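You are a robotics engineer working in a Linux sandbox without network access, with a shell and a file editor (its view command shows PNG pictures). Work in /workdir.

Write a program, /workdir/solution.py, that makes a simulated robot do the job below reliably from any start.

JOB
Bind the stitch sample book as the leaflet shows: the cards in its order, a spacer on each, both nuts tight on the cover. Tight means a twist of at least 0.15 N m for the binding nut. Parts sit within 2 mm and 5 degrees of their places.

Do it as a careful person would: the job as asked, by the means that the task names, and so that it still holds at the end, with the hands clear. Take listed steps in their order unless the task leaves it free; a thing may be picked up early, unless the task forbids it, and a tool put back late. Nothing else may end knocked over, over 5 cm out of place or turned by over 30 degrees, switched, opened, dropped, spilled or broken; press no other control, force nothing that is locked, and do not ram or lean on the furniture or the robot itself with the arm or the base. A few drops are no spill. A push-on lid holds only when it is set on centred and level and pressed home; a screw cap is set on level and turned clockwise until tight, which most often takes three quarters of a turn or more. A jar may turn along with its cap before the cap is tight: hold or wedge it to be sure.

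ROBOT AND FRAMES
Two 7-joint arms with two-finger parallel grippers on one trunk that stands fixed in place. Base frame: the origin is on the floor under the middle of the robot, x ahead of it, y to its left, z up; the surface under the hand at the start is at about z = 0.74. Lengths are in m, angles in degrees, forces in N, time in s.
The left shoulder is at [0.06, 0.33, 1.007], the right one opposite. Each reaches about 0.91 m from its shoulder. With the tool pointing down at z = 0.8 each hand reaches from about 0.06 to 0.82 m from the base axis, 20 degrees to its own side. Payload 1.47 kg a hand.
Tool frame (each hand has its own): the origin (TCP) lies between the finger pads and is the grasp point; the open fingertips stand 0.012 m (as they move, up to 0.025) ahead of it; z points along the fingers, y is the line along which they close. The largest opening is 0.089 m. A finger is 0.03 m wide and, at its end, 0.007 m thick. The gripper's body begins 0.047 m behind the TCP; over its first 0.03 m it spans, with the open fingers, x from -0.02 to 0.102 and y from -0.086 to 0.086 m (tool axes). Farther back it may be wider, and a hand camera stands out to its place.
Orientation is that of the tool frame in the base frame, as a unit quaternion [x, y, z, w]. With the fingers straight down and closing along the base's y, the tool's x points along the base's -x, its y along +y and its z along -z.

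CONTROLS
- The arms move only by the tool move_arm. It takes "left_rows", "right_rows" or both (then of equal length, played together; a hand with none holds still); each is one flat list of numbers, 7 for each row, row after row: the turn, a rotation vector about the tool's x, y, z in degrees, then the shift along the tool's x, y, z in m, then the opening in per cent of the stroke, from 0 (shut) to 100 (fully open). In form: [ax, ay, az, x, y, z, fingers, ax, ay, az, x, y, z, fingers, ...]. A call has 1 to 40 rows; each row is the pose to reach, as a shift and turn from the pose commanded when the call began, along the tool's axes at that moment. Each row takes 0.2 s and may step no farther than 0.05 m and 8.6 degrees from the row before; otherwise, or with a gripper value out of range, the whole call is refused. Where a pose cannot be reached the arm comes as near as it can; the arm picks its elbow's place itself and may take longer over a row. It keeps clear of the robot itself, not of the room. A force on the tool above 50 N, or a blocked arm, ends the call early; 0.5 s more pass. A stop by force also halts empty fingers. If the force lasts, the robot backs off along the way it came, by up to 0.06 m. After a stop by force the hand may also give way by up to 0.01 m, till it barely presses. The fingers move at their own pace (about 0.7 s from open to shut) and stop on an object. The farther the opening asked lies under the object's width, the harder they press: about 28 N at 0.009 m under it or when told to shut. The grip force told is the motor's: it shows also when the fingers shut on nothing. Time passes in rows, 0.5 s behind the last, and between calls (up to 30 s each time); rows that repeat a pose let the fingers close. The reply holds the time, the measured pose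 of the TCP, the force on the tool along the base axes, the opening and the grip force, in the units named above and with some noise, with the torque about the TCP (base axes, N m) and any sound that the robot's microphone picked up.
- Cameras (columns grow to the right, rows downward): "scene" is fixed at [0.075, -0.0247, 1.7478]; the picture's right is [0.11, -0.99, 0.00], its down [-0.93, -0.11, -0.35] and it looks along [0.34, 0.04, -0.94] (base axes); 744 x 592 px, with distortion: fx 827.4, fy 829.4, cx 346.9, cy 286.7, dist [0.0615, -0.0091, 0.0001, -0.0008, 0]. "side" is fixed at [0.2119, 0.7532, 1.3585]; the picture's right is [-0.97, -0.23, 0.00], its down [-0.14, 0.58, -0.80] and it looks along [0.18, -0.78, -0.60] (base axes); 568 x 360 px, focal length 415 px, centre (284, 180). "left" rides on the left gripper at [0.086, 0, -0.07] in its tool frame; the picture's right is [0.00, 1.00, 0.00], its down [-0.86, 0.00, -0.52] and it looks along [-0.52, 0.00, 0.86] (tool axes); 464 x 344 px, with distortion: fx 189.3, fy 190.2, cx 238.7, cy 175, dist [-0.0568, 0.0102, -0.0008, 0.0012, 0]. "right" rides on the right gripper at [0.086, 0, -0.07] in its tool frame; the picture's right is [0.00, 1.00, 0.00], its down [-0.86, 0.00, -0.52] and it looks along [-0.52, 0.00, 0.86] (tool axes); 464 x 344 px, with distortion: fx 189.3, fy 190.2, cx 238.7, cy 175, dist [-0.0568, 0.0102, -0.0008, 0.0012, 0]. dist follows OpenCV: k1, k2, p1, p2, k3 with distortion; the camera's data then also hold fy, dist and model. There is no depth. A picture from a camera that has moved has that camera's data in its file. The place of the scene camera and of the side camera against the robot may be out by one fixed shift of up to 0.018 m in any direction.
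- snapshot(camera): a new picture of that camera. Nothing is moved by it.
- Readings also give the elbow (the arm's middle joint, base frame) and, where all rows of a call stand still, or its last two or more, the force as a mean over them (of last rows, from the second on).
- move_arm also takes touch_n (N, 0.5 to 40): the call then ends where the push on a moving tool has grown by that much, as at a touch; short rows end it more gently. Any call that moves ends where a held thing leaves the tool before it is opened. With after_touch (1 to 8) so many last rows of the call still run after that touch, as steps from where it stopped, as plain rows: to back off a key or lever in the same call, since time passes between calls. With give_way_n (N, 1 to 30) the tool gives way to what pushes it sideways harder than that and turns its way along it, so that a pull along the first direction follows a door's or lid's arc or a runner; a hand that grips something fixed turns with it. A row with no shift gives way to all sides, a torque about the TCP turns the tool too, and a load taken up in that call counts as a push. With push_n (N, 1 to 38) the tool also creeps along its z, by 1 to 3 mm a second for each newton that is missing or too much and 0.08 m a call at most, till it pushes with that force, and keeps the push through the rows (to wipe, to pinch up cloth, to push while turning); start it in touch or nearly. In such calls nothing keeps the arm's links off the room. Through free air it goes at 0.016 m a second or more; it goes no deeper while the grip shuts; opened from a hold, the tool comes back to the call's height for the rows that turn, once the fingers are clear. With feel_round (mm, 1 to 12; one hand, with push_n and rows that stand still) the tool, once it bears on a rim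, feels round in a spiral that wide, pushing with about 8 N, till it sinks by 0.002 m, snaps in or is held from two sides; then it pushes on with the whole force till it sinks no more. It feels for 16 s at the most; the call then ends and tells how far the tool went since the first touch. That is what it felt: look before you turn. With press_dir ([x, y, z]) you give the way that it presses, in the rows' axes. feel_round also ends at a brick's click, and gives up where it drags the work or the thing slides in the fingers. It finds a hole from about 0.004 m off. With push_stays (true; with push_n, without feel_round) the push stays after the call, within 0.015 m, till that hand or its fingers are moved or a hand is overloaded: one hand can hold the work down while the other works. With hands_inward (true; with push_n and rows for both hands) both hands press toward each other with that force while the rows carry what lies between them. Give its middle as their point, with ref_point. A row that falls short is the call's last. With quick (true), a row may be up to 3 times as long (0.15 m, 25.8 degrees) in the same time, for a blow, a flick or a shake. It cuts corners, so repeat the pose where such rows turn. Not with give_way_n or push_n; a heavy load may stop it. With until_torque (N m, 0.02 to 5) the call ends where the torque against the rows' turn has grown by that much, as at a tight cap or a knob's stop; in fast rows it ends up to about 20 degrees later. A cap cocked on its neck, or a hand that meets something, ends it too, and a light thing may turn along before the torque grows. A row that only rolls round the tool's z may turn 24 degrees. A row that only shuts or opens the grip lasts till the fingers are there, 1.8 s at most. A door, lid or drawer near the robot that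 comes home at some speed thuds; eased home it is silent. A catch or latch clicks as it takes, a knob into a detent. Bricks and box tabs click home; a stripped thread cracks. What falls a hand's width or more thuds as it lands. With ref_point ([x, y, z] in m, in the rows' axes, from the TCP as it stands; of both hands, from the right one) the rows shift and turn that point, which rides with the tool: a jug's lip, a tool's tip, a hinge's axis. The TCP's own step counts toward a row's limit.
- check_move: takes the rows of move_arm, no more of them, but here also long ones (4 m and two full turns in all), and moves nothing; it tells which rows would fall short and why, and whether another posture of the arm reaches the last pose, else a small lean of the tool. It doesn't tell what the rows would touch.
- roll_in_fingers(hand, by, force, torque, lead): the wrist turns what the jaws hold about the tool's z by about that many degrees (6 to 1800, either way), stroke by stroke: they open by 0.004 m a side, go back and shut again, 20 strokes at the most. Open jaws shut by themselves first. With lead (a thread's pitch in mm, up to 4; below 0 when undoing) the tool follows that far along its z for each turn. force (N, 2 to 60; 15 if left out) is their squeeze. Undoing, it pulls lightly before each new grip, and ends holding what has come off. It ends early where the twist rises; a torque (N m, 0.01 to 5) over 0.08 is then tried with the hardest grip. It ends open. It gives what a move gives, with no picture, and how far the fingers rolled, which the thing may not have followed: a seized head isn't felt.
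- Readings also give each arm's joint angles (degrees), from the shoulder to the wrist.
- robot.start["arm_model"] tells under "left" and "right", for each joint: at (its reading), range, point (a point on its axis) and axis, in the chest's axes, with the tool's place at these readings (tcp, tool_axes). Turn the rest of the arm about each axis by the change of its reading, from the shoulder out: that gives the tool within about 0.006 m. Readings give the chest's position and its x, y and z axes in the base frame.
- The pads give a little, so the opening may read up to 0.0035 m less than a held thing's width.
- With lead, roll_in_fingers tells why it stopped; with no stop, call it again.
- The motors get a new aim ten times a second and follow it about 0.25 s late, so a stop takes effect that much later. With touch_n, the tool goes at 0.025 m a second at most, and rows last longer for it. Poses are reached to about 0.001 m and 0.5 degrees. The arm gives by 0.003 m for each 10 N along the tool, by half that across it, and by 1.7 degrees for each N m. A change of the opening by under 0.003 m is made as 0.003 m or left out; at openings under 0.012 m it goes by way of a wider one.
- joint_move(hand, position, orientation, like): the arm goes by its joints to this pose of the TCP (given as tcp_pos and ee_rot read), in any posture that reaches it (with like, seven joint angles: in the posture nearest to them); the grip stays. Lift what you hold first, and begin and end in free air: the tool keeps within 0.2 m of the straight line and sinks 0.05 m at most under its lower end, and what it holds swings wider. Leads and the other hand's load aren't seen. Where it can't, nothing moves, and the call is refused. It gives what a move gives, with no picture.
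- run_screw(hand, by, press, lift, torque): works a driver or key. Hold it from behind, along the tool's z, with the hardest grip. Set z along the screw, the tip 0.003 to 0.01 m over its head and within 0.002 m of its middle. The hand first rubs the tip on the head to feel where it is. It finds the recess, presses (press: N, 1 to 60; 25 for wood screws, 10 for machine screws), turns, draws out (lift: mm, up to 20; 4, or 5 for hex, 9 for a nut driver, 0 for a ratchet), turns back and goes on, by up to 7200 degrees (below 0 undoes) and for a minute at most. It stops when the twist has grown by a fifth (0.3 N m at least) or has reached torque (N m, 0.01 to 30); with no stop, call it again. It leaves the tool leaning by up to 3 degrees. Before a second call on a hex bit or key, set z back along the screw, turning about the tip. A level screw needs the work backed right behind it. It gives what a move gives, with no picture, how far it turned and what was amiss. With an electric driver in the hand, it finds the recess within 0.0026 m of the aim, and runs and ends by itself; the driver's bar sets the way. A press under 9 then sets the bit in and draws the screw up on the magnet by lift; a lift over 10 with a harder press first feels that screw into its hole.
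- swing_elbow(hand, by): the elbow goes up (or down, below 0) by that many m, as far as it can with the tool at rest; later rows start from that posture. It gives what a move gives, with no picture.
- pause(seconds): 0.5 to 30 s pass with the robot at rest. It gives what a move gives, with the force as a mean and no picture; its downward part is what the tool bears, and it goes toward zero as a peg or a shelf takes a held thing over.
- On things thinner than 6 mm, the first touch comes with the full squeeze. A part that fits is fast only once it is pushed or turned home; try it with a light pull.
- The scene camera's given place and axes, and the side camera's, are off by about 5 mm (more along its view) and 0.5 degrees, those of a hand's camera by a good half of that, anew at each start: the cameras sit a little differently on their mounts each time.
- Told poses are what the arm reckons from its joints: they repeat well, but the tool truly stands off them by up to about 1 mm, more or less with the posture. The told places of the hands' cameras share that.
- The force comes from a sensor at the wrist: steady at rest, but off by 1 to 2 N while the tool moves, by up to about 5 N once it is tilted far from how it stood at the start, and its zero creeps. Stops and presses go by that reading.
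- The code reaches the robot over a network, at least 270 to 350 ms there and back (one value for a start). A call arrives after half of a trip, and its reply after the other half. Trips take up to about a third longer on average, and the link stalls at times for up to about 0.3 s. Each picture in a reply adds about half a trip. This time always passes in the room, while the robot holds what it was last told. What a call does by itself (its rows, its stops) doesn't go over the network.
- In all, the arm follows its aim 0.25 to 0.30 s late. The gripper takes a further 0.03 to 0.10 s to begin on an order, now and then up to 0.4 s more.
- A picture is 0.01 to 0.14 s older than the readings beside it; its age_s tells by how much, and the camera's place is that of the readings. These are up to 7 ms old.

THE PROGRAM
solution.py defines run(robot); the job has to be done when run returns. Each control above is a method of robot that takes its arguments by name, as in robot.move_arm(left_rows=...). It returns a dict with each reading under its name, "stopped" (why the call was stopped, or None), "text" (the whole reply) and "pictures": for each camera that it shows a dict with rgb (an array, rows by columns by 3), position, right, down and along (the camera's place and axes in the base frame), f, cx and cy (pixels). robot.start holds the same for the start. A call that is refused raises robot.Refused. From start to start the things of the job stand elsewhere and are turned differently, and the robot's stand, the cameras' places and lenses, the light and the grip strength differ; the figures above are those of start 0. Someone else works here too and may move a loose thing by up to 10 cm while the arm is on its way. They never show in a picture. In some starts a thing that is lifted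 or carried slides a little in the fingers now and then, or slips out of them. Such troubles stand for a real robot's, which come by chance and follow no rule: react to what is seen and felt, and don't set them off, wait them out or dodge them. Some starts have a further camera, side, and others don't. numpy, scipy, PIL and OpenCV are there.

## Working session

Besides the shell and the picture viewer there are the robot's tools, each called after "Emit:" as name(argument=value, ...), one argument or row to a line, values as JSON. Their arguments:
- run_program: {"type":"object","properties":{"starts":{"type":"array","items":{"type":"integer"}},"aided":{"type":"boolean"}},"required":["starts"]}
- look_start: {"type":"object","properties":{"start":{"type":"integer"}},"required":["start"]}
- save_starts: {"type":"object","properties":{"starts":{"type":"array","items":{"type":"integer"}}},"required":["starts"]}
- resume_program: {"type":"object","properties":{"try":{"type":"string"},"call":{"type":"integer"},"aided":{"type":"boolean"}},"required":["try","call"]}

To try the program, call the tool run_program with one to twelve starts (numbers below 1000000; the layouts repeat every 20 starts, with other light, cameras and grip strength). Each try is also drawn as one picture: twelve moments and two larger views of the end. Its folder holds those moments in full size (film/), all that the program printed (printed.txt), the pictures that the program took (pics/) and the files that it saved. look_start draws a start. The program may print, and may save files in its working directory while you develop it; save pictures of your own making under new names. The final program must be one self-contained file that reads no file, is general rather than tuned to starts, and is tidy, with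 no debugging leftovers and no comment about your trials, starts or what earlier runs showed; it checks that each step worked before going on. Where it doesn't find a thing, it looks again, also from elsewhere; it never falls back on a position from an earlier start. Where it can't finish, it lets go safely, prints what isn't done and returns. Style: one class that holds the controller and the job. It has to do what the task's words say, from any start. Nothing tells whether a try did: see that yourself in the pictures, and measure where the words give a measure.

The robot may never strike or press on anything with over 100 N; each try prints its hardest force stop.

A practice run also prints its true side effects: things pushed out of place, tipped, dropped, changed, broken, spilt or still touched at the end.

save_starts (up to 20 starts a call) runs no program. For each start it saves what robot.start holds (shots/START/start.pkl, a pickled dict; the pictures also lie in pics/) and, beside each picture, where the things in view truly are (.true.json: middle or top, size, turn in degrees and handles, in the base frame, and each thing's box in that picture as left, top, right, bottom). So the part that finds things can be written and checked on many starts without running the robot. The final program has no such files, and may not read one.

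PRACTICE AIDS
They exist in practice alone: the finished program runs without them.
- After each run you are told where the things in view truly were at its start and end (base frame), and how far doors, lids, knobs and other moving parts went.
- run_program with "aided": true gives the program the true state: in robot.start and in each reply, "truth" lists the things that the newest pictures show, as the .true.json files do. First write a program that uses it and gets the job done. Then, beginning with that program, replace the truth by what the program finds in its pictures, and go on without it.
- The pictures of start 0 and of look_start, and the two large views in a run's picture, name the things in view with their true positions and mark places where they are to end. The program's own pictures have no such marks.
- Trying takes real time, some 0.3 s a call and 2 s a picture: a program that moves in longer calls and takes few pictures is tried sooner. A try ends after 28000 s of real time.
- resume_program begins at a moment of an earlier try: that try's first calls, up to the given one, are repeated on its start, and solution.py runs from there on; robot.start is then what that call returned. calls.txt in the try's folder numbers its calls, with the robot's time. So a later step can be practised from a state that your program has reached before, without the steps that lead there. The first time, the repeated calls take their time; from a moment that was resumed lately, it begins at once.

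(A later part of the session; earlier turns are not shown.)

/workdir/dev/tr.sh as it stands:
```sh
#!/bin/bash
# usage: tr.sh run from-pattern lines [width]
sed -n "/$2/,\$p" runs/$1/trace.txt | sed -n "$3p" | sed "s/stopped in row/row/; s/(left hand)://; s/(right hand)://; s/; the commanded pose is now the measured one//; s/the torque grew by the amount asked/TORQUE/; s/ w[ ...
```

Emit:
run_program(
  starts=[9,17,18,13,6,1,12,4,11,15,19,7],
)

```text
start 9: the program ran to its end; ended at 917 s after 422 calls; force stops 0; side effects: none; picture: runs/017_start9/film.png
truly, at the start (base frame, m): sample card middle [0.398, -0.325, 0.758], turned -90.0 degrees; spacer strip middle [0.43, 0.07, 0.756], turned 0.0 degrees; sample card middle [0.598, 0.245, 0.758], turned -90.0 degrees; spacer strip middle [0.43, 0.015, 0.756], turned 0.0 degrees; sample card middle [0.598, -0.325, 0.758], turned -90.0 degrees; spacer strip middle [0.43, -0.04, 0.756], turned 0.0 degrees; sample card middle [0.398, 0.245, 0.758], turned -90.0 degrees; spacer strip middle [0.43, -0.095, 0.756], turned 0.0 degrees; sample card middle [0.498, 0.245, 0.758], turned -90.0 degrees; spacer strip middle [0.43, -0.15, 0.756], turned 0.0 degrees; front cover middle [0.498, -0.325, 0.756], turned -90.0 degrees; binding nut middle [0.664, 0.172, 0.749], turned 110.0 degrees; binding nut middle [0.56, -0.174, 0.752], turned -80.0 degrees; book parts board middle [0.498, -0.04, 0.747], turned -90.0 degrees; back cover middle [0.573, -0.04, 0.768], turned -90.0 degrees
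truly, at the end (base frame, m): sample card middle [0.574, -0.04, 0.753], turned -90.0 degrees; spacer strip middle [0.594, -0.04, 0.76], turned 90.0 degrees; sample card middle [0.574, -0.04, 0.759], turned -90.0 degrees; spacer strip middle [0.594, -0.039, 0.772], turned 90.0 degrees; sample card middle [0.574, -0.04, 0.765], turned -90.0 degrees; spacer strip middle [0.594, -0.039, 0.778], turned -90.0 degrees; sample card middle [0.574, -0.04, 0.771], turned -90.0 degrees; spacer strip middle [0.594, -0.04, 0.766], turned -90.0 degrees; sample card middle [0.574, -0.039, 0.777], turned -90.0 degrees; spacer strip middle [0.594, -0.04, 0.754], turned -90.0 degrees; front cover middle [0.574, -0.04, 0.781], turned -90.0 degrees; binding nut middle [0.594, 0.01, 0.789], turned -150.0 degrees; binding nut middle [0.593, -0.09, 0.789], turned -114.0 degrees
The book is bound and both nuts are tight.
wall 1847.583510875702 epoch 1798147251.984996

start 17: the program ran to its end; ended at 67 s after 25 calls; force stops 0; side effects: none; picture: runs/017_start17/film.png
truly, at the start (base frame, m): sample card middle [0.448, -0.225, 0.758], turned -90.0 degrees; spacer strip middle [0.48, 0.17, 0.756], turned 0.0 degrees; sample card middle [0.648, 0.345, 0.758], turned -90.0 degrees; spacer strip middle [0.48, 0.115, 0.756], turned 0.0 degrees; sample card middle [0.648, -0.225, 0.758], turned -90.0 degrees; spacer strip middle [0.48, 0.06, 0.756], turned 0.0 degrees; sample card middle [0.448, 0.345, 0.758], turned -90.0 degrees; spacer strip middle [0.48, 0.005, 0.756], turned 0.0 degrees; sample card middle [0.548, 0.345, 0.758], turned -90.0 degrees; spacer strip middle [0.48, -0.05, 0.756], turned 0.0 degrees; front cover middle [0.548, -0.225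, 0.756], turned -90.0 degrees; binding nut middle [0.692, 0.071, 0.752], turned 116.0 degrees; binding nut middle [0.734, -0.153, 0.746], turned 103.0 degrees; book parts board middle [0.548, 0.06, 0.747], turned -90.0 degrees; back cover middle [0.623, 0.06, 0.768], turned -90.0 degrees
truly, at the end (base frame, m): sample card middle [0.448, -0.225, 0.758], turned -90.0 degrees; spacer strip middle [0.48, 0.17, 0.756], turned 0.0 degrees; sample card middle [0.648, 0.345, 0.758], turned -90.0 degrees; spacer strip middle [0.48, 0.115, 0.756], turned 0.0 degrees; sample card middle [0.648, -0.225, 0.758], turned -90.0 degrees; spacer strip middle [0.48, 0.06, 0.756], turned 0.0 degrees; sample card middle [0.448, 0.345, 0.758], turned -90.0 degrees; spacer strip middle [0.48, 0.005, 0.756], turned 0.0 degrees; sample card middle [0.548, 0.345, 0.758], turned -90.0 degrees; spacer strip middle [0.48, -0.05, 0.756], turned 0.0 degrees; front cover middle [0.548, -0.225, 0.756], turned -90.0 degrees; binding nut middle [0.692, 0.071, 0.752], turned 116.0 degrees; binding nut middle [0.734, -0.153, 0.746], turned 103.0 degrees
Stopped because the back cover does not show from close by. Not done: card 1, spacer 1, card 2, spacer 2, card 3, spacer 3, card 4, spacer 4, card 5, spacer 5, 
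wall 100.19874811172485 epoch 1798147253.942385

start 18: the program ran to its end; ended at 967 s after 495 calls; force stops 0; side effects: none; picture: runs/017_start18/film.png
truly, at the start (base frame, m): sample card middle [0.448, -0.275, 0.758], turned -90.0 degrees; spacer strip middle [0.48, 0.12, 0.756], turned 0.0 degrees; sample card middle [0.648, 0.295, 0.758], turned -90.0 degrees; spacer strip middle [0.48, 0.065, 0.756], turned 0.0 degrees; sample card middle [0.648, -0.275, 0.758], turned -90.0 degrees; spacer strip middle [0.48, 0.01, 0.756], turned 0.0 degrees; sample card middle [0.448, 0.295, 0.758], turned -90.0 degrees; spacer strip middle [0.48, -0.045, 0.756], turned 0.0 degrees; sample card middle [0.548, 0.295, 0.758], turned -90.0 degrees; spacer strip middle [0.48, -0.1, 0.756], turned 0.0 degrees; front cover middle [0.548, -0.275, 0.756], turned -90.0 degrees; binding nut middle [0.714, 0.033, 0.75], turned -117.0 degrees; binding nut middle [0.679, -0.161, 0.752], turned -21.0 degrees; book parts board middle [0.548, 0.01, 0.747], turned -90.0 degrees; back cover middle [0.623, 0.01, 0.768], turned -90.0 degrees
truly, at the end (base frame, m): sample card middle [0.637, -0.147, 0.754], turned 84.0 degrees; spacer strip middle [0.616, -0.146, 0.762], turned 84.0 degrees; sample card middle [0.636, -0.148, 0.76], turned 84.0 degrees; spacer strip middle [0.616, -0.146, 0.774], turned 84.0 degrees; sample card middle [0.636, -0.147, 0.766], turned 84.0 degrees; spacer strip middle [0.616, -0.146, 0.78], turned 85.0 degrees; sample card middle [0.636, -0.148, 0.772], turned 84.0 degrees; spacer strip middle [0.616, -0.146, 0.768], turned 84.0 degrees; sample card middle [0.636, -0.148, 0.778], turned 84.0 degrees; spacer strip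 middle [0.616, -0.145, 0.756], turned 84.0 degrees; front cover middle [0.636, -0.148, 0.783], turned 85.0 degrees; binding nut middle [0.621, -0.096, 0.794], turned -111.0 degrees; binding nut middle [0.589, -0.199, 0.752], turned -75.0 degrees
Stopped because a nut would not go down its post. Not done: the first nut, the second nut, trying the first nut again.
wall 2235.138349533081 epoch 1798147291.5911124

start 13: the program ran to its end; ended at 784 s after 347 calls; force stops 0; side effects: none; picture: runs/017_start13/film.png
truly, at the start (base frame, m): sample card middle [0.298, -0.225, 0.758], turned -90.0 degrees; spacer strip middle [0.33, 0.17, 0.756], turned 0.0 degrees; sample card middle [0.498, 0.345, 0.758], turned -90.0 degrees; spacer strip middle [0.33, 0.115, 0.756], turned 0.0 degrees; sample card middle [0.498, -0.225, 0.758], turned -90.0 degrees; spacer strip middle [0.33, 0.06, 0.756], turned 0.0 degrees; sample card middle [0.298, 0.345, 0.758], turned -90.0 degrees; spacer strip middle [0.33, 0.005, 0.756], turned 0.0 degrees; sample card middle [0.398, 0.345, 0.758], turned -90.0 degrees; spacer strip middle [0.33, -0.05, 0.756], turned 0.0 degrees; front cover middle [0.398, -0.225, 0.756], turned -90.0 degrees; binding nut middle [0.596, 0.272, 0.746], turned -10.0 degrees; binding nut middle [0.523, -0.104, 0.752], turned -172.0 degrees; back cover middle [0.473, 0.06, 0.768], turned -90.0 degrees; book parts board middle [0.398, 0.06, 0.747], turned -90.0 degrees; sample book leaflet middle [0.722, 0.018, 0.873], turned -88.0 degrees
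truly, at the end (base frame, m): sample card middle [0.473, 0.06, 0.753], turned -90.0 degrees; spacer strip middle [0.493, 0.06, 0.76], turned 90.0 degrees; sample card middle [0.473, 0.061, 0.759], turned -90.0 degrees; spacer strip middle [0.493, 0.06, 0.772], turned 90.0 degrees; sample card middle [0.474, 0.06, 0.765], turned -91.0 degrees; spacer strip middle [0.493, 0.06, 0.778], turned 90.0 degrees; sample card middle [0.473, 0.061, 0.771], turned -90.0 degrees; spacer strip middle [0.493, 0.06, 0.766], turned -90.0 degrees; sample card middle [0.473, 0.061, 0.777], turned -90.0 degrees; spacer strip middle [0.493, 0.06, 0.754], turned -90.0 degrees; front cover middle [0.474, 0.06, 0.781], turned -91.0 degrees; binding nut middle [0.494, 0.11, 0.789], turned -61.0 degrees; binding nut middle [0.493, 0.01, 0.789], turned 140.0 degrees; book parts board middle [0.398, 0.06, 0.747], turned -90.0 degrees; back cover middle [0.473, 0.06, 0.768], turned -91.0 degrees
The book is bound and both nuts are tight.
wall 1594.8268520832062 epoch 1798147255.0625815

start 6: the program ran to its end; ended at 912 s after 414 calls; force stops 0; side effects: none; picture: runs/017_start6/film.png
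truly, at the start (base frame, m): sample card middle [0.348, -0.425, 0.758], turned -90.0 degrees; spacer strip middle [0.38, -0.03, 0.756], turned 0.0 degrees; sample card middle [0.548, 0.145, 0.758], turned -90.0 degrees; spacer strip middle [0.38, -0.085, 0.756], turned 0.0 degrees; sample card middle [0.548, -0.425, 0.758], turned -90.0 degrees; spacer strip middle [0.38, -0.14, 0.756], turned 0.0 degrees; sample card middle [0.348, 0.145, 0.758], turned -90.0 degrees; spacer strip middle [0.38, -0.195, 0.756], turned 0.0 degrees; sample card middle [0.448, 0.145, 0.758], turned -90.0 degrees; spacer strip middle [0.38, -0.25, 0.756], turned 0.0 degrees; front cover middle [0.448, -0.425, 0.756], turned -90.0 degrees; binding nut middle [0.614, -0.168, 0.749], turned 149.0 degrees; binding nut middle [0.591, -0.265, 0.752], turned 125.0 degrees; book parts board middle [0.448, -0.14, 0.747], turned -90.0 degrees; back cover middle [0.523, -0.14, 0.768], turned -90.0 degrees; sample book leaflet middle [0.765, -0.169, 0.873], turned -82.0 degrees
truly, at the end (base frame, m): sample card middle [0.523, -0.14, 0.753], turned -89.0 degrees; spacer strip middle [0.544, -0.139, 0.772], turned 91.0 degrees; sample card middle [0.524, -0.139, 0.759], turned -90.0 degrees; spacer strip middle [0.543, -0.139, 0.778], turned 91.0 degrees; sample card middle [0.524, -0.14, 0.765], turned -90.0 degrees; spacer strip middle [0.544, -0.139, 0.766], turned 91.0 degrees; sample card middle [0.524, -0.139, 0.771], turned -89.0 degrees; spacer strip middle [0.544, -0.14, 0.76], turned 90.0 degrees; sample card middle [0.524, -0.139, 0.777], turned -89.0 degrees; spacer strip middle [0.544, -0.139, 0.754], turned -90.0 degrees; front cover middle [0.523, -0.14, 0.781], turned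 -89.0 degrees; binding nut middle [0.544, -0.19, 0.789], turned -71.0 degrees; binding nut middle [0.543, -0.09, 0.789], turned 74.0 degrees; book parts board middle [0.448, -0.14, 0.747], turned -90.0 degrees; back cover middle [0.523, -0.14, 0.768], turned -90.0 degrees; teal stitched napkin middle [0.636, 0.452, 0.741], its own corners [[0.768, 0.331, 0.741], [0.759, 0.575, 0.742], [0.512, 0.568, 0.741], [0.521, 0.325, 0.743]], 100% lying open
The book is bound and both nuts are tight.
wall 1781.4857201576233 epoch 1798147255.0014203

start 1: the program ran to its end; ended at 726 s after 301 calls; force stops 0; side effects: none; picture: runs/017_start1/film.png
truly, at the start (base frame, m): sample card middle [0.348, -0.325, 0.758], turned -90.0 degrees; spacer strip middle [0.38, 0.07, 0.756], turned 0.0 degrees; sample card middle [0.548, 0.245, 0.758], turned -90.0 degrees; spacer strip middle [0.38, 0.015, 0.756], turned 0.0 degrees; sample card middle [0.548, -0.325, 0.758], turned -90.0 degrees; spacer strip middle [0.38, -0.04, 0.756], turned 0.0 degrees; sample card middle [0.348, 0.245, 0.758], turned -90.0 degrees; spacer strip middle [0.38, -0.095, 0.756], turned 0.0 degrees; sample card middle [0.448, 0.245, 0.758], turned -90.0 degrees; spacer strip middle [0.38, -0.15, 0.756], turned 0.0 degrees; front cover middle [0.448, -0.325, 0.756], turned -90.0 degrees; binding nut middle [0.627, 0.071, 0.746], turned 130.0 degrees; binding nut middle [0.541, -0.205, 0.752], turned 87.0 degrees; book parts board middle [0.448, -0.04, 0.747], turned -90.0 degrees; back cover middle [0.523, -0.04, 0.768], turned -90.0 degrees; sample book leaflet middle [0.769, 0.064, 0.873], turned -88.0 degrees
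truly, at the end (base frame, m): sample card middle [0.524, -0.04, 0.753], turned -90.0 degrees; spacer strip middle [0.544, -0.039, 0.76], turned -90.0 degrees; sample card middle [0.524, -0.039, 0.759], turned -90.0 degrees; spacer strip middle [0.38, 0.015, 0.756], turned 0.0 degrees; sample card middle [0.49, -0.044, 0.76], turned -90.0 degrees; spacer strip middle [0.38, -0.04, 0.756], turned 0.0 degrees; sample card middle [0.348, 0.245, 0.758], turned -90.0 degrees; spacer strip middle [0.38, -0.095, 0.756], turned 0.0 degrees; sample card middle [0.448, 0.245, 0.758], turned -90.0 degrees; spacer strip middle [0.544, -0.039, 0.754], turned -90.0 degrees; front cover middle [0.448, -0.325, 0.756], turned -90.0 degrees; binding nut middle [0.627, 0.071, 0.746], turned 130.0 degrees; binding nut middle [0.541, -0.205, 0.752], turned 87.0 degrees; teal stitched napkin middle [0.636, 0.552, 0.741], its own corners [[0.768, 0.431, 0.741], [0.759, 0.675, 0.742], [0.512, 0.668, 0.741], [0.521, 0.425, 0.743]], 100% lying open
Stopped because a card would not go onto the posts. Not done: card 3, spacer 3, card 4, spacer 4, card 5, spacer 5, the front cover, the first nut, the second n
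wall 1139.800299167633 epoch 1798147291.1522865

start 12: the program ran to its end; ended at 1084 s after 550 calls; force stops 0; side effects: none; picture: runs/017_start12/film.png
truly, at the start (base frame, m): sample card middle [0.398, -0.275, 0.758], turned -90.0 degrees; spacer strip middle [0.43, 0.12, 0.756], turned 0.0 degrees; sample card middle [0.598, 0.295, 0.758], turned -90.0 degrees; spacer strip middle [0.43, 0.065, 0.756], turned 0.0 degrees; sample card middle [0.598, -0.275, 0.758], turned -90.0 degrees; spacer strip middle [0.43, 0.01, 0.756], turned 0.0 degrees; sample card middle [0.398, 0.295, 0.758], turned -90.0 degrees; spacer strip middle [0.43, -0.045, 0.756], turned 0.0 degrees; sample card middle [0.498, 0.295, 0.758], turned -90.0 degrees; spacer strip middle [0.43, -0.1, 0.756], turned 0.0 degrees; front cover middle [0.498, -0.275, 0.756], turned -90.0 degrees; binding nut middle [0.652, 0.027, 0.752], turned -78.0 degrees; binding nut middle [0.641, -0.159, 0.752], turned 105.0 degrees; book parts board middle [0.498, 0.01, 0.747], turned -90.0 degrees; back cover middle [0.573, 0.01, 0.768], turned -90.0 degrees; sample book leaflet middle [0.796, 0.077, 0.873], turned -87.0 degrees
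truly, at the end (base frame, m): sample card middle [0.546, 0.181, 0.753], turned 32.0 degrees; spacer strip middle [0.535, 0.197, 0.76], turned -148.0 degrees; sample card middle [0.546, 0.179, 0.759], turned 32.0 degrees; spacer strip middle [0.535, 0.197, 0.772], turned -148.0 degrees; sample card middle [0.546, 0.18, 0.765], turned 32.0 degrees; spacer strip middle [0.535, 0.197, 0.778], turned -149.0 degrees; sample card middle [0.546, 0.181, 0.771], turned 32.0 degrees; spacer strip middle [0.535, 0.198, 0.766], turned -148.0 degrees; sample card middle [0.545, 0.18, 0.777], turned 32.0 degrees; spacer strip middle [0.536, 0.197, 0.754], turned -148.0 degrees; front cover middle [0.546, 0.181, 0.781], turned 31.0 degrees; binding nut middle [0.578, 0.223, 0.789], turned 35.0 degrees; binding nut middle [0.493, 0.171, 0.794], turned -123.0 degrees; back cover middle [0.546, 0.18, 0.768], turned 32.0 degrees
Stopped because a nut would not go down its post. Not done: the second nut, trying the first nut again.
wall 2034.5148177146912 epoch 1798147286.34904

start 4: the program ran to its end; ended at 1131 s after 557 calls; force stops 0; side effects: none; picture: runs/017_start4/film.png
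truly, at the start (base frame, m): sample card middle [0.298, -0.375, 0.758], turned -90.0 degrees; spacer strip middle [0.33, 0.02, 0.756], turned 0.0 degrees; sample card middle [0.498, 0.195, 0.758], turned -90.0 degrees; spacer strip middle [0.33, -0.035, 0.756], turned 0.0 degrees; sample card middle [0.498, -0.375, 0.758], turned -90.0 degrees; spacer strip middle [0.33, -0.09, 0.756], turned 0.0 degrees; sample card middle [0.298, 0.195, 0.758], turned -90.0 degrees; spacer strip middle [0.33, -0.145, 0.756], turned 0.0 degrees; sample card middle [0.398, 0.195, 0.758], turned -90.0 degrees; spacer strip middle [0.33, -0.2, 0.756], turned 0.0 degrees; front cover middle [0.398, -0.375, 0.756], turned -90.0 degrees; binding nut middle [0.566, 0.14, 0.747], turned -35.0 degrees; binding nut middle [0.33, -0.27, 0.752], turned 144.0 degrees; book parts board middle [0.398, -0.09, 0.747], turned -90.0 degrees; back cover middle [0.473, -0.09, 0.768], turned -90.0 degrees; sample book leaflet middle [0.716, -0.14, 0.873], turned -80.0 degrees
truly, at the end (base frame, m): sample card middle [0.472, -0.019, 0.756], turned 88.0 degrees; spacer strip middle [0.453, -0.018, 0.763], turned 88.0 degrees; sample card middle [0.473, -0.018, 0.762], turned 88.0 degrees; spacer strip middle [0.453, -0.019, 0.775], turned 88.0 degrees; sample card middle [0.473, -0.019, 0.768], turned 88.0 degrees; spacer strip middle [0.452, -0.018, 0.769], turned 88.0 degrees; sample card middle [0.473, -0.019, 0.774], turned 88.0 degrees; spacer strip middle [0.453, -0.018, 0.781], turned 88.0 degrees; sample card middle [0.472, -0.02, 0.78], turned 88.0 degrees; spacer strip middle [0.453, -0.018, 0.757], turned 88.0 degrees; front cover middle [0.473, -0.02, 0.784], turned 88.0 degrees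; binding nut middle [0.454, 0.031, 0.794], turned 113.0 degrees; binding nut middle [0.45, -0.069, 0.795], turned -6.0 degrees; teal stitched napkin middle [0.586, 0.502, 0.741], its own corners [[0.718, 0.38, 0.741], [0.709, 0.624, 0.742], [0.463, 0.618, 0.741], [0.471, 0.374, 0.743]], 100% lying open; book parts board middle [0.398, -0.09, 0.747], turned -90.0 degrees
Stopped because a nut would not go down its post. Not done: the second nut, trying the first nut again.
wall 2067.1147799491882 epoch 1798147291.349619

start 11: the program ran to its end; ended at 799 s after 363 calls; force stops 0; side effects: none; picture: runs/017_start11/film.png
truly, at the start (base frame, m): sample card middle [0.348, -0.325, 0.758], turned -90.0 degrees; spacer strip middle [0.38, 0.07, 0.756], turned 0.0 degrees; sample card middle [0.548, 0.245, 0.758], turned -90.0 degrees; spacer strip middle [0.38, 0.015, 0.756], turned 0.0 degrees; sample card middle [0.548, -0.325, 0.758], turned -90.0 degrees; spacer strip middle [0.38, -0.04, 0.756], turned 0.0 degrees; sample card middle [0.348, 0.245, 0.758], turned -90.0 degrees; spacer strip middle [0.38, -0.095, 0.756], turned 0.0 degrees; sample card middle [0.448, 0.245, 0.758], turned -90.0 degrees; spacer strip middle [0.38, -0.15, 0.756], turned 0.0 degrees; front cover middle [0.448, -0.325, 0.756], turned -90.0 degrees; binding nut middle [0.622, 0.147, 0.746], turned 120.0 degrees; binding nut middle [0.591, -0.217, 0.752], turned 46.0 degrees; book parts board middle [0.448, -0.04, 0.747], turned -90.0 degrees; back cover middle [0.523, -0.04, 0.768], turned -90.0 degrees
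truly, at the end (base frame, m): sample card middle [0.524, -0.04, 0.753], turned -90.0 degrees; spacer strip middle [0.544, -0.04, 0.76], turned 90.0 degrees; sample card middle [0.524, -0.04, 0.759], turned -90.0 degrees; spacer strip middle [0.544, -0.04, 0.772], turned 90.0 degrees; sample card middle [0.523, -0.04, 0.765], turned -90.0 degrees; spacer strip middle [0.544, -0.04, 0.778], turned 90.0 degrees; sample card middle [0.524, -0.04, 0.771], turned -90.0 degrees; spacer strip middle [0.544, -0.04, 0.766], turned 90.0 degrees; sample card middle [0.524, -0.04, 0.777], turned -90.0 degrees; spacer strip middle [0.543, -0.04, 0.754], turned -90.0 degrees; front cover middle [0.524, -0.04, 0.781], turned -90.0 degrees; binding nut middle [0.544, -0.09, 0.789], turned 65.0 degrees; binding nut middle [0.544, 0.01, 0.789], turned -2.0 degrees; teal stitched napkin middle [0.636, 0.552, 0.741], its own corners [[0.768, 0.431, 0.741], [0.759, 0.675, 0.742], [0.512, 0.668, 0.741], [0.521, 0.425, 0.743]], 100% lying open
The book is bound and both nuts are tight.
wall 1601.7712483406067 epoch 1798147329.109367

start 15: the program ran to its end; ended at 831 s after 362 calls; force stops 0; side effects: none; picture: runs/017_start15/film.png
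truly, at the start (base frame, m): sample card middle [0.298, -0.325, 0.758], turned -90.0 degrees; spacer strip middle [0.33, 0.07, 0.756], turned 0.0 degrees; sample card middle [0.498, 0.245, 0.758], turned -90.0 degrees; spacer strip middle [0.33, 0.015, 0.756], turned 0.0 degrees; sample card middle [0.498, -0.325, 0.758], turned -90.0 degrees; spacer strip middle [0.33, -0.04, 0.756], turned 0.0 degrees; sample card middle [0.298, 0.245, 0.758], turned -90.0 degrees; spacer strip middle [0.33, -0.095, 0.756], turned 0.0 degrees; sample card middle [0.398, 0.245, 0.758], turned -90.0 degrees; spacer strip middle [0.33, -0.15, 0.756], turned 0.0 degrees; front cover middle [0.398, -0.325, 0.756], turned -90.0 degrees; binding nut middle [0.588, -0.023, 0.746], turned 124.0 degrees; binding nut middle [0.568, -0.143, 0.747], turned 78.0 degrees; back cover middle [0.473, -0.04, 0.768], turned -90.0 degrees; sample book leaflet middle [0.718, -0.04, 0.873], turned -90.0 degrees; book parts board middle [0.398, -0.04, 0.747], turned -90.0 degrees
truly, at the end (base frame, m): sample card middle [0.474, -0.04, 0.753], turned -90.0 degrees; spacer strip middle [0.494, -0.039, 0.76], turned 90.0 degrees; sample card middle [0.474, -0.039, 0.759], turned -90.0 degrees; spacer strip middle [0.494, -0.039, 0.772], turned 90.0 degrees; sample card middle [0.474, -0.039, 0.765], turned -90.0 degrees; spacer strip middle [0.494, -0.04, 0.778], turned -90.0 degrees; sample card middle [0.474, -0.04, 0.771], turned -90.0 degrees; spacer strip middle [0.494, -0.04, 0.766], turned -90.0 degrees; sample card middle [0.474, -0.039, 0.777], turned -90.0 degrees; spacer strip middle [0.494, -0.04, 0.754], turned -90.0 degrees; front cover middle [0.474, -0.04, 0.781], turned -90.0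 degrees; binding nut middle [0.494, 0.01, 0.789], turned 19.0 degrees; binding nut middle [0.494, -0.09, 0.789], turned -45.0 degrees; teal stitched napkin middle [0.586, 0.552, 0.741], its own corners [[0.718, 0.431, 0.741], [0.709, 0.675, 0.742], [0.462, 0.668, 0.741], [0.471, 0.424, 0.743]], 100% lying open; book parts board middle [0.398, -0.04, 0.747], turned -90.0 degrees
The book is bound and both nuts are tight.
wall 1599.9685144424438 epoch 1798147330.2716029

start 19: the program ran to its end; ended at 825 s after 371 calls; force stops 0; side effects: none; picture: runs/017_start19/film.png
truly, at the start (base frame, m): sample card middle [0.298, -0.425, 0.758], turned -90.0 degrees; spacer strip middle [0.33, -0.03, 0.756], turned 0.0 degrees; sample card middle [0.498, 0.145, 0.758], turned -90.0 degrees; spacer strip middle [0.33, -0.085, 0.756], turned 0.0 degrees; sample card middle [0.498, -0.425, 0.758], turned -90.0 degrees; spacer strip middle [0.33, -0.14, 0.756], turned 0.0 degrees; sample card middle [0.298, 0.145, 0.758], turned -90.0 degrees; spacer strip middle [0.33, -0.195, 0.756], turned 0.0 degrees; sample card middle [0.398, 0.145, 0.758], turned -90.0 degrees; spacer strip middle [0.33, -0.25, 0.756], turned 0.0 degrees; front cover middle [0.398, -0.425, 0.756], turned -90.0 degrees; binding nut middle [0.553, -0.055, 0.752], turned -15.0 degrees; binding nut middle [0.385, -0.285, 0.752], turned -8.0 degrees; back cover middle [0.473, -0.14, 0.768], turned -90.0 degrees; book parts board middle [0.398, -0.14, 0.747], turned -90.0 degrees; sample book leaflet middle [0.71, -0.154, 0.873], turned -96.0 degrees
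truly, at the end (base frame, m): sample card middle [0.472, -0.14, 0.753], turned -90.0 degrees; spacer strip middle [0.493, -0.139, 0.772], turned 90.0 degrees; sample card middle [0.473, -0.14, 0.759], turned -90.0 degrees; spacer strip middle [0.493, -0.14, 0.778], turned 90.0 degrees; sample card middle [0.472, -0.139, 0.765], turned -90.0 degrees; spacer strip middle [0.493, -0.139, 0.766], turned 90.0 degrees; sample card middle [0.472, -0.139, 0.771], turned -90.0 degrees; spacer strip middle [0.493, -0.14, 0.76], turned 90.0 degrees; sample card middle [0.473, -0.139, 0.777], turned -90.0 degrees; spacer strip middle [0.493, -0.14, 0.754], turned 90.0 degrees; front cover middle [0.473, -0.14, 0.781], turned -90.0 degrees; binding nut middle [0.493, -0.19, 0.789], turned -163.0 degrees; binding nut middle [0.492, -0.09, 0.789], turned -60.0 degrees; book parts board middle [0.398, -0.14, 0.747], turned -90.0 degrees; teal stitched napkin middle [0.586, 0.452, 0.741], its own corners [[0.718, 0.331, 0.741], [0.709, 0.575, 0.742], [0.462, 0.568, 0.741], [0.471, 0.324, 0.743]], 100% lying open; back cover middle [0.473, -0.14, 0.768], turned -90.0 degrees
The book is bound and both nuts are tight.
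wall 1656.218376159668 epoch 1798147327.7133296

start 7: the program ran to its end; ended at 859 s after 375 calls; force stops 0; side effects: none; picture: runs/017_start7/film.png
truly, at the start (base frame, m): sample card middle [0.398, -0.325, 0.758], turned -90.0 degrees; spacer strip middle [0.43, 0.07, 0.756], turned 0.0 degrees; sample card middle [0.598, 0.245, 0.758], turned -90.0 degrees; spacer strip middle [0.43, 0.015, 0.756], turned 0.0 degrees; sample card middle [0.598, -0.325, 0.758], turned -90.0 degrees; spacer strip middle [0.43, -0.04, 0.756], turned 0.0 degrees; sample card middle [0.398, 0.245, 0.758], turned -90.0 degrees; spacer strip middle [0.43, -0.095, 0.756], turned 0.0 degrees; sample card middle [0.498, 0.245, 0.758], turned -90.0 degrees; spacer strip middle [0.43, -0.15, 0.756], turned 0.0 degrees; front cover middle [0.498, -0.325, 0.756], turned -90.0 degrees; binding nut middle [0.638, 0.103, 0.752], turned 37.0 degrees; binding nut middle [0.646, -0.213, 0.752], turned 67.0 degrees; book parts board middle [0.498, -0.04, 0.747], turned -90.0 degrees; back cover middle [0.573, -0.04, 0.768], turned -90.0 degrees
truly, at the end (base frame, m): sample card middle [0.572, -0.039, 0.753], turned -90.0 degrees; spacer strip middle [0.593, -0.04, 0.76], turned -90.0 degrees; sample card middle [0.572, -0.04, 0.759], turned -89.0 degrees; spacer strip middle [0.592, -0.04, 0.772], turned -90.0 degrees; sample card middle [0.573, -0.04, 0.765], turned -90.0 degrees; spacer strip middle [0.592, -0.04, 0.778], turned -90.0 degrees; sample card middle [0.573, -0.039, 0.771], turned -90.0 degrees; spacer strip middle [0.593, -0.039, 0.766], turned 90.0 degrees; sample card middle [0.572, -0.04, 0.777], turned -90.0 degrees; spacer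 strip middle [0.593, -0.04, 0.754], turned 90.0 degrees; front cover middle [0.572, -0.04, 0.781], turned -90.0 degrees; binding nut middle [0.593, -0.09, 0.789], turned -13.0 degrees; binding nut middle [0.592, 0.01, 0.789], turned 18.0 degrees
The book is bound and both nuts are tight.
wall 1619.3559262752533 epoch 1798147323.8883631
```

```bash
cd /workdir; for s in 18 12 4; do echo == $s; dev/tr.sh 017_start$s 'STAGE stacked' '1,400' 400 | grep -v '^ #' | cut -c1-170 | head -32; done; grep -c UNWOUND runs/017*/trace.txt; grep -h REFERENCE runs/017*/trace.txt | head -30
```

```text
== 18
STAGE stacked 519.7 828 251
survey nut 3 ((0.56 [719.7 32.9 753.7 | 33.57 30.67 66.64] 43))
plan (right True True 0.4534 True True True [-3.9 19.7 10.4 | -44.57 45.61 103.73])
aside [123.2 38.8 14.5 | 26.98 19.38 66.96]
survey nut 3 ((0.74 [679.6 -160.2 760.6 | 0.09 0.00 0.00] 0) (0.73 [662.4 -101.9 760.9 | 0.04 -0.22 0.00] 0))
plan (right True False 0.4336 False False True [0.0 0.0 17.9 | -0.00 -0.00 90.00])
hole 8.9204235
nut [-0.9 -0.3 0.0 | -0.00 -0.00 0.00]
hole 8.583908
nut [-0.0 0.0 -0.0 | -0.00 0.00 -0.00]
post [1.9 0.6 0.0 | 0.00 0.00 0.00]
on tip -0.1012
hole 8.452688
nut [0.9 0.0 0.0 | -0.00 -0.00 -0.00]
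aside [120.0 -0.0 10.0 | -0.00 -0.00 90.00]
survey nut 3 ((0.71 [679.7 -160.4 760.6 | 0.13 0.15 0.00] 0) (0.54 [622.1 -109.3 805.1 | -0.15 0.08 0.00] 0))
plan (right True True -0.6188 True False True [-0.0 -0.1 17.9 | 0.05 -0.18 90.00])
aside [120.0 0.0 10.0 | 0.00 0.08 0.08]
survey nut 3 ((0.68 [680.2 -161.0 759.4 | 0.18 0.08 0.00] 0) (0.57 [618.6 -112.7 803.0 | 0.26 0.12 0.00] 0))
plan (right True True -0.6224 True False True [-0.0 0.1 17.9 | -0.30 0.11 90.00])
aside [120.0 -0.0 10.0 | -0.00 0.12 -0.00]
survey nut 3 ((0.58 [618.9 -109.8 802.9 | 0.06 -0.18 0.00] 0))
plan (right True True -0.6211 True False True [0.1 0.0 17.9 | 0.10 0.18 90.00])
aside [119.9 -0.0 10.1 | 0.00 -0.59 -0.16]
survey nut 3 ((0.55 [620.8 -103.8 804.3 | -0.17 -0.13 0.00] 0))
plan (right True True -0.6177 True False True [0.0 -0.1 17.9 | 0.23 -0.04 90.00])
aside [120.0 0.0 10.0 | 0.00 -0.21 -0.16]
survey nut 3 ((0.61 [623.1 -98.6 804.5 | -0.11 0.01 0.00] 0))
plan (right True True -0.6138 True False True [-0.0 -0.0 17.9 | 0.08 -0.09 90.00])
aside [120.0 0.0 10.1 | 0.00 0.25 0.08]
survey nut 3 ((0.66 [622.8 -98.7 804.4 | -0.16 -0.04 0.00] 0))
plan (right True True -0.6142 True False True [0.0 -0.1 17.9 | 0.16 -0.09 90.00])
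== 12
STAGE stacked 542.0 851 260
survey nut 3 ((0.72 [651.5 28.0 761.4 | -0.18 -0.03 0.00] 0))
plan (right True True -7.522 True False True [0.0 -0.1 17.9 | 0.17 -0.12 90.00])
aside [-120.0 -0.0 10.0 | 0.09 -0.09 89.84]
survey nut 3 ((0.71 [572.9 129.3 760.5 | 0.01 -0.05 0.00] 0))
plan (left True False 0.3466 False False True [0.0 -0.0 17.9 | -0.00 0.00 -90.00])
hole 9.43031
nut [0.4 -0.2 0.0 | 0.00 0.00 -0.00]
hole 9.358275
nut [-0.1 -0.0 -0.0 | -0.00 -0.00 0.00]
post [0.7 -0.7 0.0 | 0.00 0.00 0.00]
on tip -0.0007343
hole 9.387421
nut [-0.8 0.0 0.0 | -0.00 0.00 -0.00]
stroke 159.1 None
stroke 167.2 None
stroke 167.8 None
stroke 167.4 None
stroke 168.3 None
stroke 168.4 None
stroke 28.6 row 10 TORQUE
stroke 59.2 row 14 TORQUE
nut height -0.3 True
survey nut 3 ((0.84 [640.2 -157.9 761.3 | -0.28 -0.13 0.00] 0))
plan (right True False 0.3971 False False True [0.0 0.0 17.9 | -0.00 -0.00 90.00])
hole 11.160375
nut [-0.6 0.1 0.0 | 0.00 0.00 -0.00]
hole 10.923342
nut [0.0 0.0 0.0 | -0.00 0.00 -0.00]
post [0.8 -0.2 0.0 | 0.00 0.00 0.00]
on tip 2.801
hole 10.199055
== 4
STAGE stacked 637.0 970 298
survey card 1 ()
survey nut 3 ((0.6 [566.3 139.3 756.2 | 0.06 0.05 0.00] 0))
plan (left True True -0.6609 True False True [-0.0 0.0 17.9 | -0.00 -0.09 -90.00])
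aside [-120.0 40.0 10.0 | 0.02 -0.02 90.16]
survey card 1 ()
survey nut 3 ((0.72 [511.8 30.0 760.7 | 0.09 -0.04 0.00] 0))
plan (left True False 0.3388 False False True [0.0 0.0 17.9 | -0.00 0.00 -90.00])
hole 11.130629
nut [-0.3 0.0 0.0 | 0.00 0.00 0.00]
hole 10.871588
nut [-0.1 0.0 -0.0 | -0.00 0.00 -0.00]
post [0.3 -0.2 0.0 | 0.00 0.00 0.00]
on tip 0.09971
hole 11.027707
nut [0.0 -0.0 0.0 | 0.00 -0.00 0.00]
stroke 156.7 None
stroke 166.6 None
stroke 168 None
stroke 167.7 None
stroke 168.4 None
stroke 168.2 None
stroke 7.8 row 9 TORQUE
stroke 40.6 row 15 TORQUE
nut height -0.3 True
survey card 1 ()
survey nut 3 ((0.77 [329.1 -269.6 759.6 | -0.17 0.02 0.00] 0))
plan (right True False 0.1099 False False True [0.0 0.0 17.9 | -0.00 -0.00 90.00])
hole 11.674854
nut [-1.2 0.2 0.0 | -0.00 0.00 0.00]
hole 11.553506
nut [-0.0 -0.0 0.0 | -0.00 0.00 -0.00]
runs/017_start1/trace.txt:2
runs/017_start11/trace.txt:4
runs/017_start12/trace.txt:0
runs/017_start13/trace.txt:1
runs/017_start15/trace.txt:2
runs/017_start17/trace.txt:1
runs/017_start18/trace.txt:1
runs/017_start19/trace.txt:2
runs/017_start4/trace.txt:4
runs/017_start6/trace.txt:4
runs/017_start7/trace.txt:3
runs/017_start9/trace.txt:3
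REFERENCE -1.1 -1.1
REFERENCE -1.2 -0.9
REFERENCE -1.1 -0.9
REFERENCE 1.1 0.3
REFERENCE -1.2 -1
REFERENCE -1 -0.8
REFERENCE -1 -1.1
```

```bash
cd /workdir; dev/tr.sh 017_start17 'order' '1,40' 230
```

```text
order ((-0.27 -0.47) (-0.28 0.18) (0.11 0.59) (0.18 -0.29) (0.41 0.04))
 #4 t22 l n25 (0.7066 0.1225 0.9821) y-105 j87 e[53.3 -57.2 -128.0 | 19.76 -14.91 90.16] F(-0.5 -0.4 0.1) Tz-0.03 g50.0/0 ASTRAY ['left hand out of reach, approached as far as the arm can: row 12 (row 12: the arm is stretched; sho
 #5 t25 l n8 (0.5004 0.12 0.9392) y-105 j65 e[0.2 -0.4 0.8 | 0.19 -0.02 0.13] F(-0.6 -0.2 -0.1) Tz-0.03 g50.0/0 
UNWOUND (28.3 5 -2.8 115.6 0.2 59.5 25.5) None
 #7 t30 l n7 (0.6249 0.0744 0.8385) y0 j-24 e[-0.4 -0.2 0.5 | 0.11 -0.11 0.00] F(-0.4 -0.1 -0.3) Tz0.00 g50.0/0 
 #8 PIC 1 left
 #9 t34 l n14 (0.6199 0.0601 0.8692) y-90 j58 e[-0.0 0.2 -0.2 | 0.08 0.08 0.16] F(-0.6 -0.1 -0.3) Tz0.00 g50.0/0 
 #10 PIC 2 left
 #11 t38 l n12 (0.6227 0.0601 0.8392) y-165 j126 e[-0.1 -0.2 -0.2 | 0.13 -0.10 -0.06] F(-0.2 -0.4 -0.1) Tz0.01 g50.0/0 
 #12 PIC 3 left
aligned [ 0.08 -0.47 -0.08] [0.41 0.2 ]
 #13 t41 l n4 (0.6114 0.0595 0.8364) y180 j140 e[0.5 0.1 -0.2 | 0.11 -0.11 -0.05] F(-0.3 -0.6 -0.2) Tz0.01 g0.0/23 
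 #14 t44 l n12 (0.6116 0.0592 0.7774) y180 j138 e[0.3 -0.2 0.1 | 0.11 -0.11 -0.05] F(-0.1 -0.3 -0.2) Tz0.01 g0.0/23 t2.5 
 #15 t46 l n7 (0.6117 0.0594 0.7729) y180 j138 e[0.2 0.0 -0.0 | 0.11 -0.11 -0.05] F(-0.4 -0.4 0.1) Tz0.00 g0.0/22 t2.5 row 5 TOUCH 
 #16 t48 l n7 (0.6122 0.0593 0.8365) y180 j140 e[-0.3 -0.1 -0.3 | 0.11 -0.11 -0.05] F(-0.5 -0.1 -0.2) Tz0.01 g0.0/23 
calibrated left 0.7004 [621.9 59.3 749.2 | 0.00 0.00 89.72] 0.7071 [621.9 59.3 748.6 | 0.00 0.00 89.74] [1.1 -1.8 -0.2 | -0.09 0.00 -0.11]
 #17 t52 l n14 (0.3201 0.3903 1.009) y-90 j113 e[-0.3 -0.1 0.7 | 0.00 -0.00 0.16] F(-0.2 -0.1 -0.1) Tz0.00 g0.0/23 
 #18 t56 r n17 (0.6205 0.0616 0.8398) y0 j27 e[-1.4 -2.3 -1.2 | -0.11 0.34 -0.11] F(-0.3 0.2 0.2) Tz0.00 g50.0/0 
 #19 PIC 4 right
 #20 t58 r n3 (0.6207 0.0604 0.8598) y0 j28 e[-1.2 -1.1 -1.2 | 0.00 -0.11 -0.23] F(-0.2 0.2 0.1) Tz0.00 g50.0/0 
 #21 PIC 5 right
 #22 t60 r n3 (0.6206 0.0597 0.8794) y0 j28 e[-1.3 -0.4 -0.8 | 0.11 -0.11 -0.23] F(0 0.3 0) Tz-0.01 g50.0/0 
 #23 PIC 6 right
Stopped because the back cover does not show from close by. Not done: card 1, spacer 1, card 2, spacer 2, card 3, spacer 3, card 4, spacer 4, card 5, spacer 5, the front cover, the first nut, the second nut, trying the first nut a
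 #24 t63 r n2 (0.6206 0.0597 0.8792) y0 j28 e[-1.1 -0.3 -0.5 | -0.02 -0.09 -0.18] F(0 0.3 0) Tz-0.01 g61.9/0 
 #25 t67 r n16 (0.3198 -0.3903 1.009) y90 j-74 e[-0.3 -0.2 1.0 | -0.08 0.08 -0.16] F(-0.1 0.6 -0.2) Tz-0.01 g61.9/0 
wall 100.19874811172485 epoch 1798147253.942385
```

```bash
cd /workdir; dev/tr.sh 017_start18 'STAGE stacked' '24,62' 210; echo; dev/tr.sh 017_start12 'on tip 2.801' '1,30' 210;  grep -n -B8 'on tip 2.801' runs/017_start12/trace.txt | cut -c1-220
```

```text
 #271 t558 r n4 (0.6163 -0.1838 0.849) y90 j-72 e[-0.4 -0.3 1.1 | 0.08 -0.08 0.08] F(-0.1 -0.4 0) Tz-0.01 g88.4/0 
 #272 PIC 44 right
 #273 t561 r n5 (0.7061 -0.1839 0.8493) y90 j-74 e[-0.5 -0.5 0.8 | 0.08 -0.08 0.08] F(0.1 -0.2 0.1) Tz0.00 g88.4/0 
 #274 PIC 45 right
survey nut 3 ((0.74 [679.6 -160.2 760.6 | 0.09 0.00 0.00] 0) (0.73 [662.4 -101.9 760.9 | 0.04 -0.22 0.00] 0))
plan (right True False 0.4336 False False True [0.0 0.0 17.9 | -0.00 -0.00 90.00])
 #275 t564 r n5 (0.6624 -0.1019 0.837) y90 j-65 e[0.0 -0.0 0.1 | 0.08 -0.08 -0.16] F(-0.2 0 0.2) Tz-0.01 g37.6/0 
 #276 t567 r n12 (0.6631 -0.1015 0.7783) y90 j-65 e[0.4 0.7 -0.3 | 0.08 -0.08 -0.16] F(0.2 -0.2 0.4) Tz0.00 g37.6/0 t4 
 #277 t569 r n2 (0.6629 -0.1015 0.7782) y90 j-64 e[0.4 0.5 -0.2 | 0.08 -0.08 0.32] F(0 0 0.4) Tz-0.01 g22.1/14 
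 #278 PIC 46 right
hole 8.9204235
nut [-0.9 -0.3 0.0 | -0.00 -0.00 0.00]
 #279 t572 r n6 (0.6622 -0.1015 0.8371) y90 j-65 e[0.3 -0.3 -0.0 | 0.06 -0.06 0.26] F(-0.3 0.1 -0.1) Tz-0.01 g22.1/14 
 #280 t573 r n3 (0.6425 -0.1255 0.8447) y90 j-67 e[0.0 -0.5 0.4 | 0.16 0.32 -0.16] F(0 -0.1 -0.2) Tz0.01 g22.1/14 
 #281 PIC 47 right
hole 8.583908
nut [-0.0 0.0 -0.0 | -0.00 0.00 -0.00]
post [1.9 0.6 0.0 | 0.00 0.00 0.00]
 #282 t575 r n5 (0.6492 -0.0373 0.8452) y90 j-59 e[0.3 0.4 -0.2 | -0.00 -0.00 -0.16] F(0.1 -0.3 -0.1) Tz0.00 g22.1/14 
 #283 t577 r n6 (0.6494 -0.0374 0.8273) y90 j-59 e[0.2 0.6 -0.1 | -0.00 -0.00 -0.16] F(0 -0.3 -0.3) Tz0.00 g22.1/14 
 #284 t580 r n8 (0.649 -0.0376 0.8221) y90 j-59 e[0.0 0.1 0.0 | 0.16 0.00 -0.15] F(-0.4 -0.2 0.6) Tz-0.01 g22.1/14 t3 row 8 TOUCH 
 #285 t582 r n4 (0.645 -0.0382 0.8242) y90 j-59 e[-0.6 0.4 -0.1 | -0.00 -0.00 -0.16] F(0 -0.1 -0.2) Tz-0.01 g22.1/14 
on tip -0.1012
 #286 t583 r n6 (0.6449 -0.0379 0.8218) y90 j-59 e[-0.2 0.2 0.0 | 0.16 0.00 -0.14] F(-0.7 -0.7 0.4) Tz-0.01 g22.1/13 t3 row 6 TOUCH 
 #287 t585 r n4 (0.6449 -0.0378 0.8214) y90 j-59 e[-0.2 0.3 -3.3 | -0.00 -0.00 -0.16] F(-2.4 -1.6 4.4) Tz-0.01 g22.1/14 t5 
 #288 t587 r n4 (0.6446 -0.0374 0.8365) y90 j-59 e[0.2 -0.0 0.6 | -0.00 -0.16 -0.16] F(-0.1 -0.1 -2) Tz-0.01 g22.1/14 
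 #289 t588 r n5 (0.6421 -0.1256 0.8452) y90 j-66 e[-0.1 -0.9 -0.1 | -0.00 0.16 0.16] F(-0.1 0 -1.8) Tz0.01 g22.1/14 
 #290 PIC 48 right
hole 8.452688
nut [0.9 0.0 0.0 | -0.00 -0.00 -0.00]
aside [120.0 -0.0 10.0 | -0.00 -0.00 90.00]
 #291 t593 r n14 (0.6231 -0.1092 0.8375) y-0 j20 e[0.3 0.4 -0.4 | 0.00 0.00 0.14] F(0.1 -0.2 -1) Tz-0.02 g22.1/14 
 #292 t595 r n17 (0.6228 -0.1086 0.8245) y-0 j20 e[-0.1 -0.3 0.1 | -0.12 -0.23 0.00] F(0 -0.1 -2.1) Tz-0.01 g22.1/13 t3 row 5 TOUCH 
 #293 t596 r n2 (0.6229 -0.1088 0.8248) y-0 j20 e[0.0 -0.1 -0.2 | 0.00 0.34 0.12] F(-0.2 -0.1 0.2) Tz0.00 g37.6/0 
 #294 t598 r n3 (0.6226 -0.1089 0.8378) y-0 j20 e[-0.3 0.0 -0.7 | 0.00 0.28 0.09] F(0.2 -0.2 0.1) Tz0.00 g37.6/0 
 #295 t601 r n14 (0.6229 -0.1452 0.8502) y90 j-67 e[-0.0 0.1 -0.1 | -0.08 0.08 -0.08] F(0 -0.1 0.1) Tz-0.01 g88.8/0 
 #296 PIC 49 right
 #297 t603 r n4 (0.5773 -0.1803 0.8506) y90 j-70 e[-0.1 -0.5 -0.5 | -0.08 0.08 -0.00] F(-0.1 -0.2 -0.2) Tz0.00 g88.8/0 
 #298 PIC 50 right

on tip 2.801
 #337 t716 r n5 (0.5932 0.0612 0.8218) y90 j-50 e[0.0 -0.3 -0.0 | -0.15 0.16 -0.16] F(0.3 0.7 -0.1) Tz-0.01 g21.9/16 t3 row 5 TOUCH 
 #338 PIC 59 right
hole 10.199055
nut [2.3 -0.0 -0.0 | -0.00 0.00 0.00]
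 #339 t718 r n4 (0.5936 0.0614 0.8369) y90 j-50 e[0.2 0.1 0.1 | 0.17 -0.00 -0.16] F(0.1 0.4 -2.6) Tz0.00 g21.9/16 
aside [-120.0 -0.0 10.0 | -0.00 -0.00 180.00]
 #340 t720 r n4 (0.5725 0.1284 0.8367) y90 j-45 e[-0.6 0.1 0.3 | 0.32 -0.16 0.04] F(0.2 -0.2 -2.2) Tz0.02 g21.9/16 
 #341 t721 r n17 (0.5722 0.1286 0.8264) y90 j-45 e[-0.3 -0.2 -0.1 | 0.19 -0.05 0.20] F(0.1 0.2 -2.3) Tz-0.02 g21.9/16 t3 row 4 TOUCH 
 #342 t723 r n2 (0.5727 0.1294 0.8276) y90 j-45 e[0.5 0.3 -1.3 | 0.11 0.03 0.20] F(0.1 0.8 -0.3) Tz0.00 g37.5/0 
 #343 t724 r n3 (0.5724 0.1293 0.8371) y90 j-45 e[0.3 -0.0 -0.1 | 0.09 0.02 0.16] F(0.3 0.6 -0.4) Tz0.00 g37.5/0 
 #344 t729 r n18 (0.3185 -0.3892 1.01) y90 j-93 e[0.8 -1.5 0.2 | 0.00 0.00 -0.00] F(0.1 0.7 -0.3) Tz0.01 g37.5/0 
 #345 t732 l n12 (0.5719 0.1661 0.85) y-90 j78 e[0.5 0.3 0.3 | 0.00 0.00 -0.16] F(-0.8 0.5 -0.2) Tz-0.01 g88.8/0 
 #346 PIC 60 left
 #347 t734 l n4 (0.6167 0.2019 0.8501) y-90 j84 e[-0.3 0.5 0.2 | -0.16 -0.00 -0.16] F(-0.8 0.5 -0.2) Tz0.00 g88.8/0 
 #348 PIC 61 left
 #349 t736 l n5 (0.5268 0.201 0.8497) y-90 j78 e[0.6 0.4 0.6 | 0.00 0.00 -0.16] F(-0.7 0.6 -0.1) Tz0.00 g88.8/0 
 #350 PIC 62 left
survey nut 3 ((0.49 [577.2 129.7 802.9 | 0.19 0.30 0.00] 0))
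plan (left True True -0.6648 True False True [-0.1 0.1 17.9 | 0.09 -0.39 -90.00])
 #351 t739 l n5 (0.5768 0.1296 0.8433) y-90 j76 e[0.2 0.4 -0.3 | -0.08 0.08 0.16] F(-0.8 0.5 -0.2) Tz0.00 g37.5/0 
 #352 t741 l n5 (0.5769 0.1296 0.8207) y-90 j76 e[0.2 0.3 0.1 | -0.16 -0.00 0.16] F(-0.8 0.6 -0.1) Tz0.00 g37.5/0 t4 
 #353 t743 l n2 (0.5769 0.1296 0.8207) y-90 j76 e[0.2 0.3 0.1 | -0.16 -0.00 0.16] F(-0.7 0.5 0.1) Tz0.01 g22.4/16 
 #354 t744 l n4 (0.5769 0.1299 0.8371) y-90 j76 e[-0.2 0.3 0.2 | -0.13 -0.00 0.13] F(-0.8 0.4 -2.1) Tz-0.02 g21.9/16 
 #355 t746 l n3 (0.5769 0.1299 0.8371) y-90 j76 e[-0.1 0.2 0.2 | -0.10 -0.00 0.10] F(-0.9 0.6 -1.9) Tz-0.01 g21.9/16 
aside [-120.0 0.0 10.0 | 0.22 -0.00 -179.84]
 #356 t750 l n14 (0.5732 0.129 0.8373) y0 j-9 e[0.2 0.3 -0.0 | 0.11 0.15 0.31] F(-0.9 0.1 -1.8) Tz-0.04 g21.9/16 
 #357 t751 l n17 (0.572 0.1293 0.8296) y0 j-8 e[-1.0 -0.0 0.2 | 0.21 0.01 -0.43] F(-0.8 0.7 -1.8) Tz0.02 g21.9/16 t3 row 4 TOUCH 
 #358 t753 l n2 (0.5732 0.1288 0.8299) y0 j-8 e[0.2 0.5 -0.1 | 0.21 0.01 -0.43] F(-0.8 0.7 -0.1) Tz0.01 g37.5/0 
 #359 t754 l n3 (0.5727 0.1286 0.8365) y0 j-8 e[-0.4 0.6 0.8 | 0.17 0.01 -0.34] F(-0.9 0.6 -0.2) Tz0.00 g37.5/0 
455-   #332 PIC 58 right
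456-hole 10.923342
457-nut [0.0 0.0 0.0 | -0.00 0.00 -0.00]
458-post [0.8 -0.2 0.0 | 0.00 0.00 0.00]
459-   #333 t708 w1317 r n5 (0.5973 0.0613 0.845) y90 j-50 e[0.1 -0.4 0.0 | -0.24 0.08 -0.16] F(0.3 0.7 -0.7) Tz0.00 g21.9/16    
460-   #334 t710 w1321 r n6 (0.5978 0.0616 0.8266) y90 j-50 e[0.4 0.1 0.2 | -0.24 0.08 -0.16] F(0.1 0.7 -0.6) Tz0.00 g21.9/16    
461-   #335 t712 w1327 r n8 (0.5979 0.0617 0.8246) y90 j-50 e[0.5 0.2 0.0 | -0.21 0.07 -0.14] F(0.3 0.7 0.5) Tz0.01 g21.9/16 {'touch_n': 3}  stopped in row 6 (right hand): TOUCH 
462-   #336 t714 w1331 r n4 (0.5935 0.0608 0.8262) y90 j-50 e[-0.4 0.0 0.4 | -0.24 0.08 -0.16] F(0.3 0.7 -0.7) Tz0.00 g21.9/16    
463:on tip 2.801
```

```bash
cd /workdir; python3 dev/pics.py 017_start17 2 1.3 1 4 5 6 2>&1 | tail -3; cat dev/pics.py
```

```text
# usage: pics.py run cols scale [x0,x1,y0,y1] ids...
exec(open('dev/geo.py').read())
run,cols,sc=sys.argv[1],int(sys.argv[2]),float(sys.argv[3]);ids=sys.argv[4:];crop=None
if ',' in ids[0]: crop=[int(x) for x in ids[0].split(',')];ids=ids[1:]
L=load(run);ims=[]
for i in ids:
    t,c,r,last=L[int(i)];v=make_view(r['pictures'][c]);v.free[:]=1
    ims.append(draw(v,[],sc*(464/v.rgb.shape[1] if crop is None else 1),crop,f'{i} {c}'))
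sheet(ims,cols)
```

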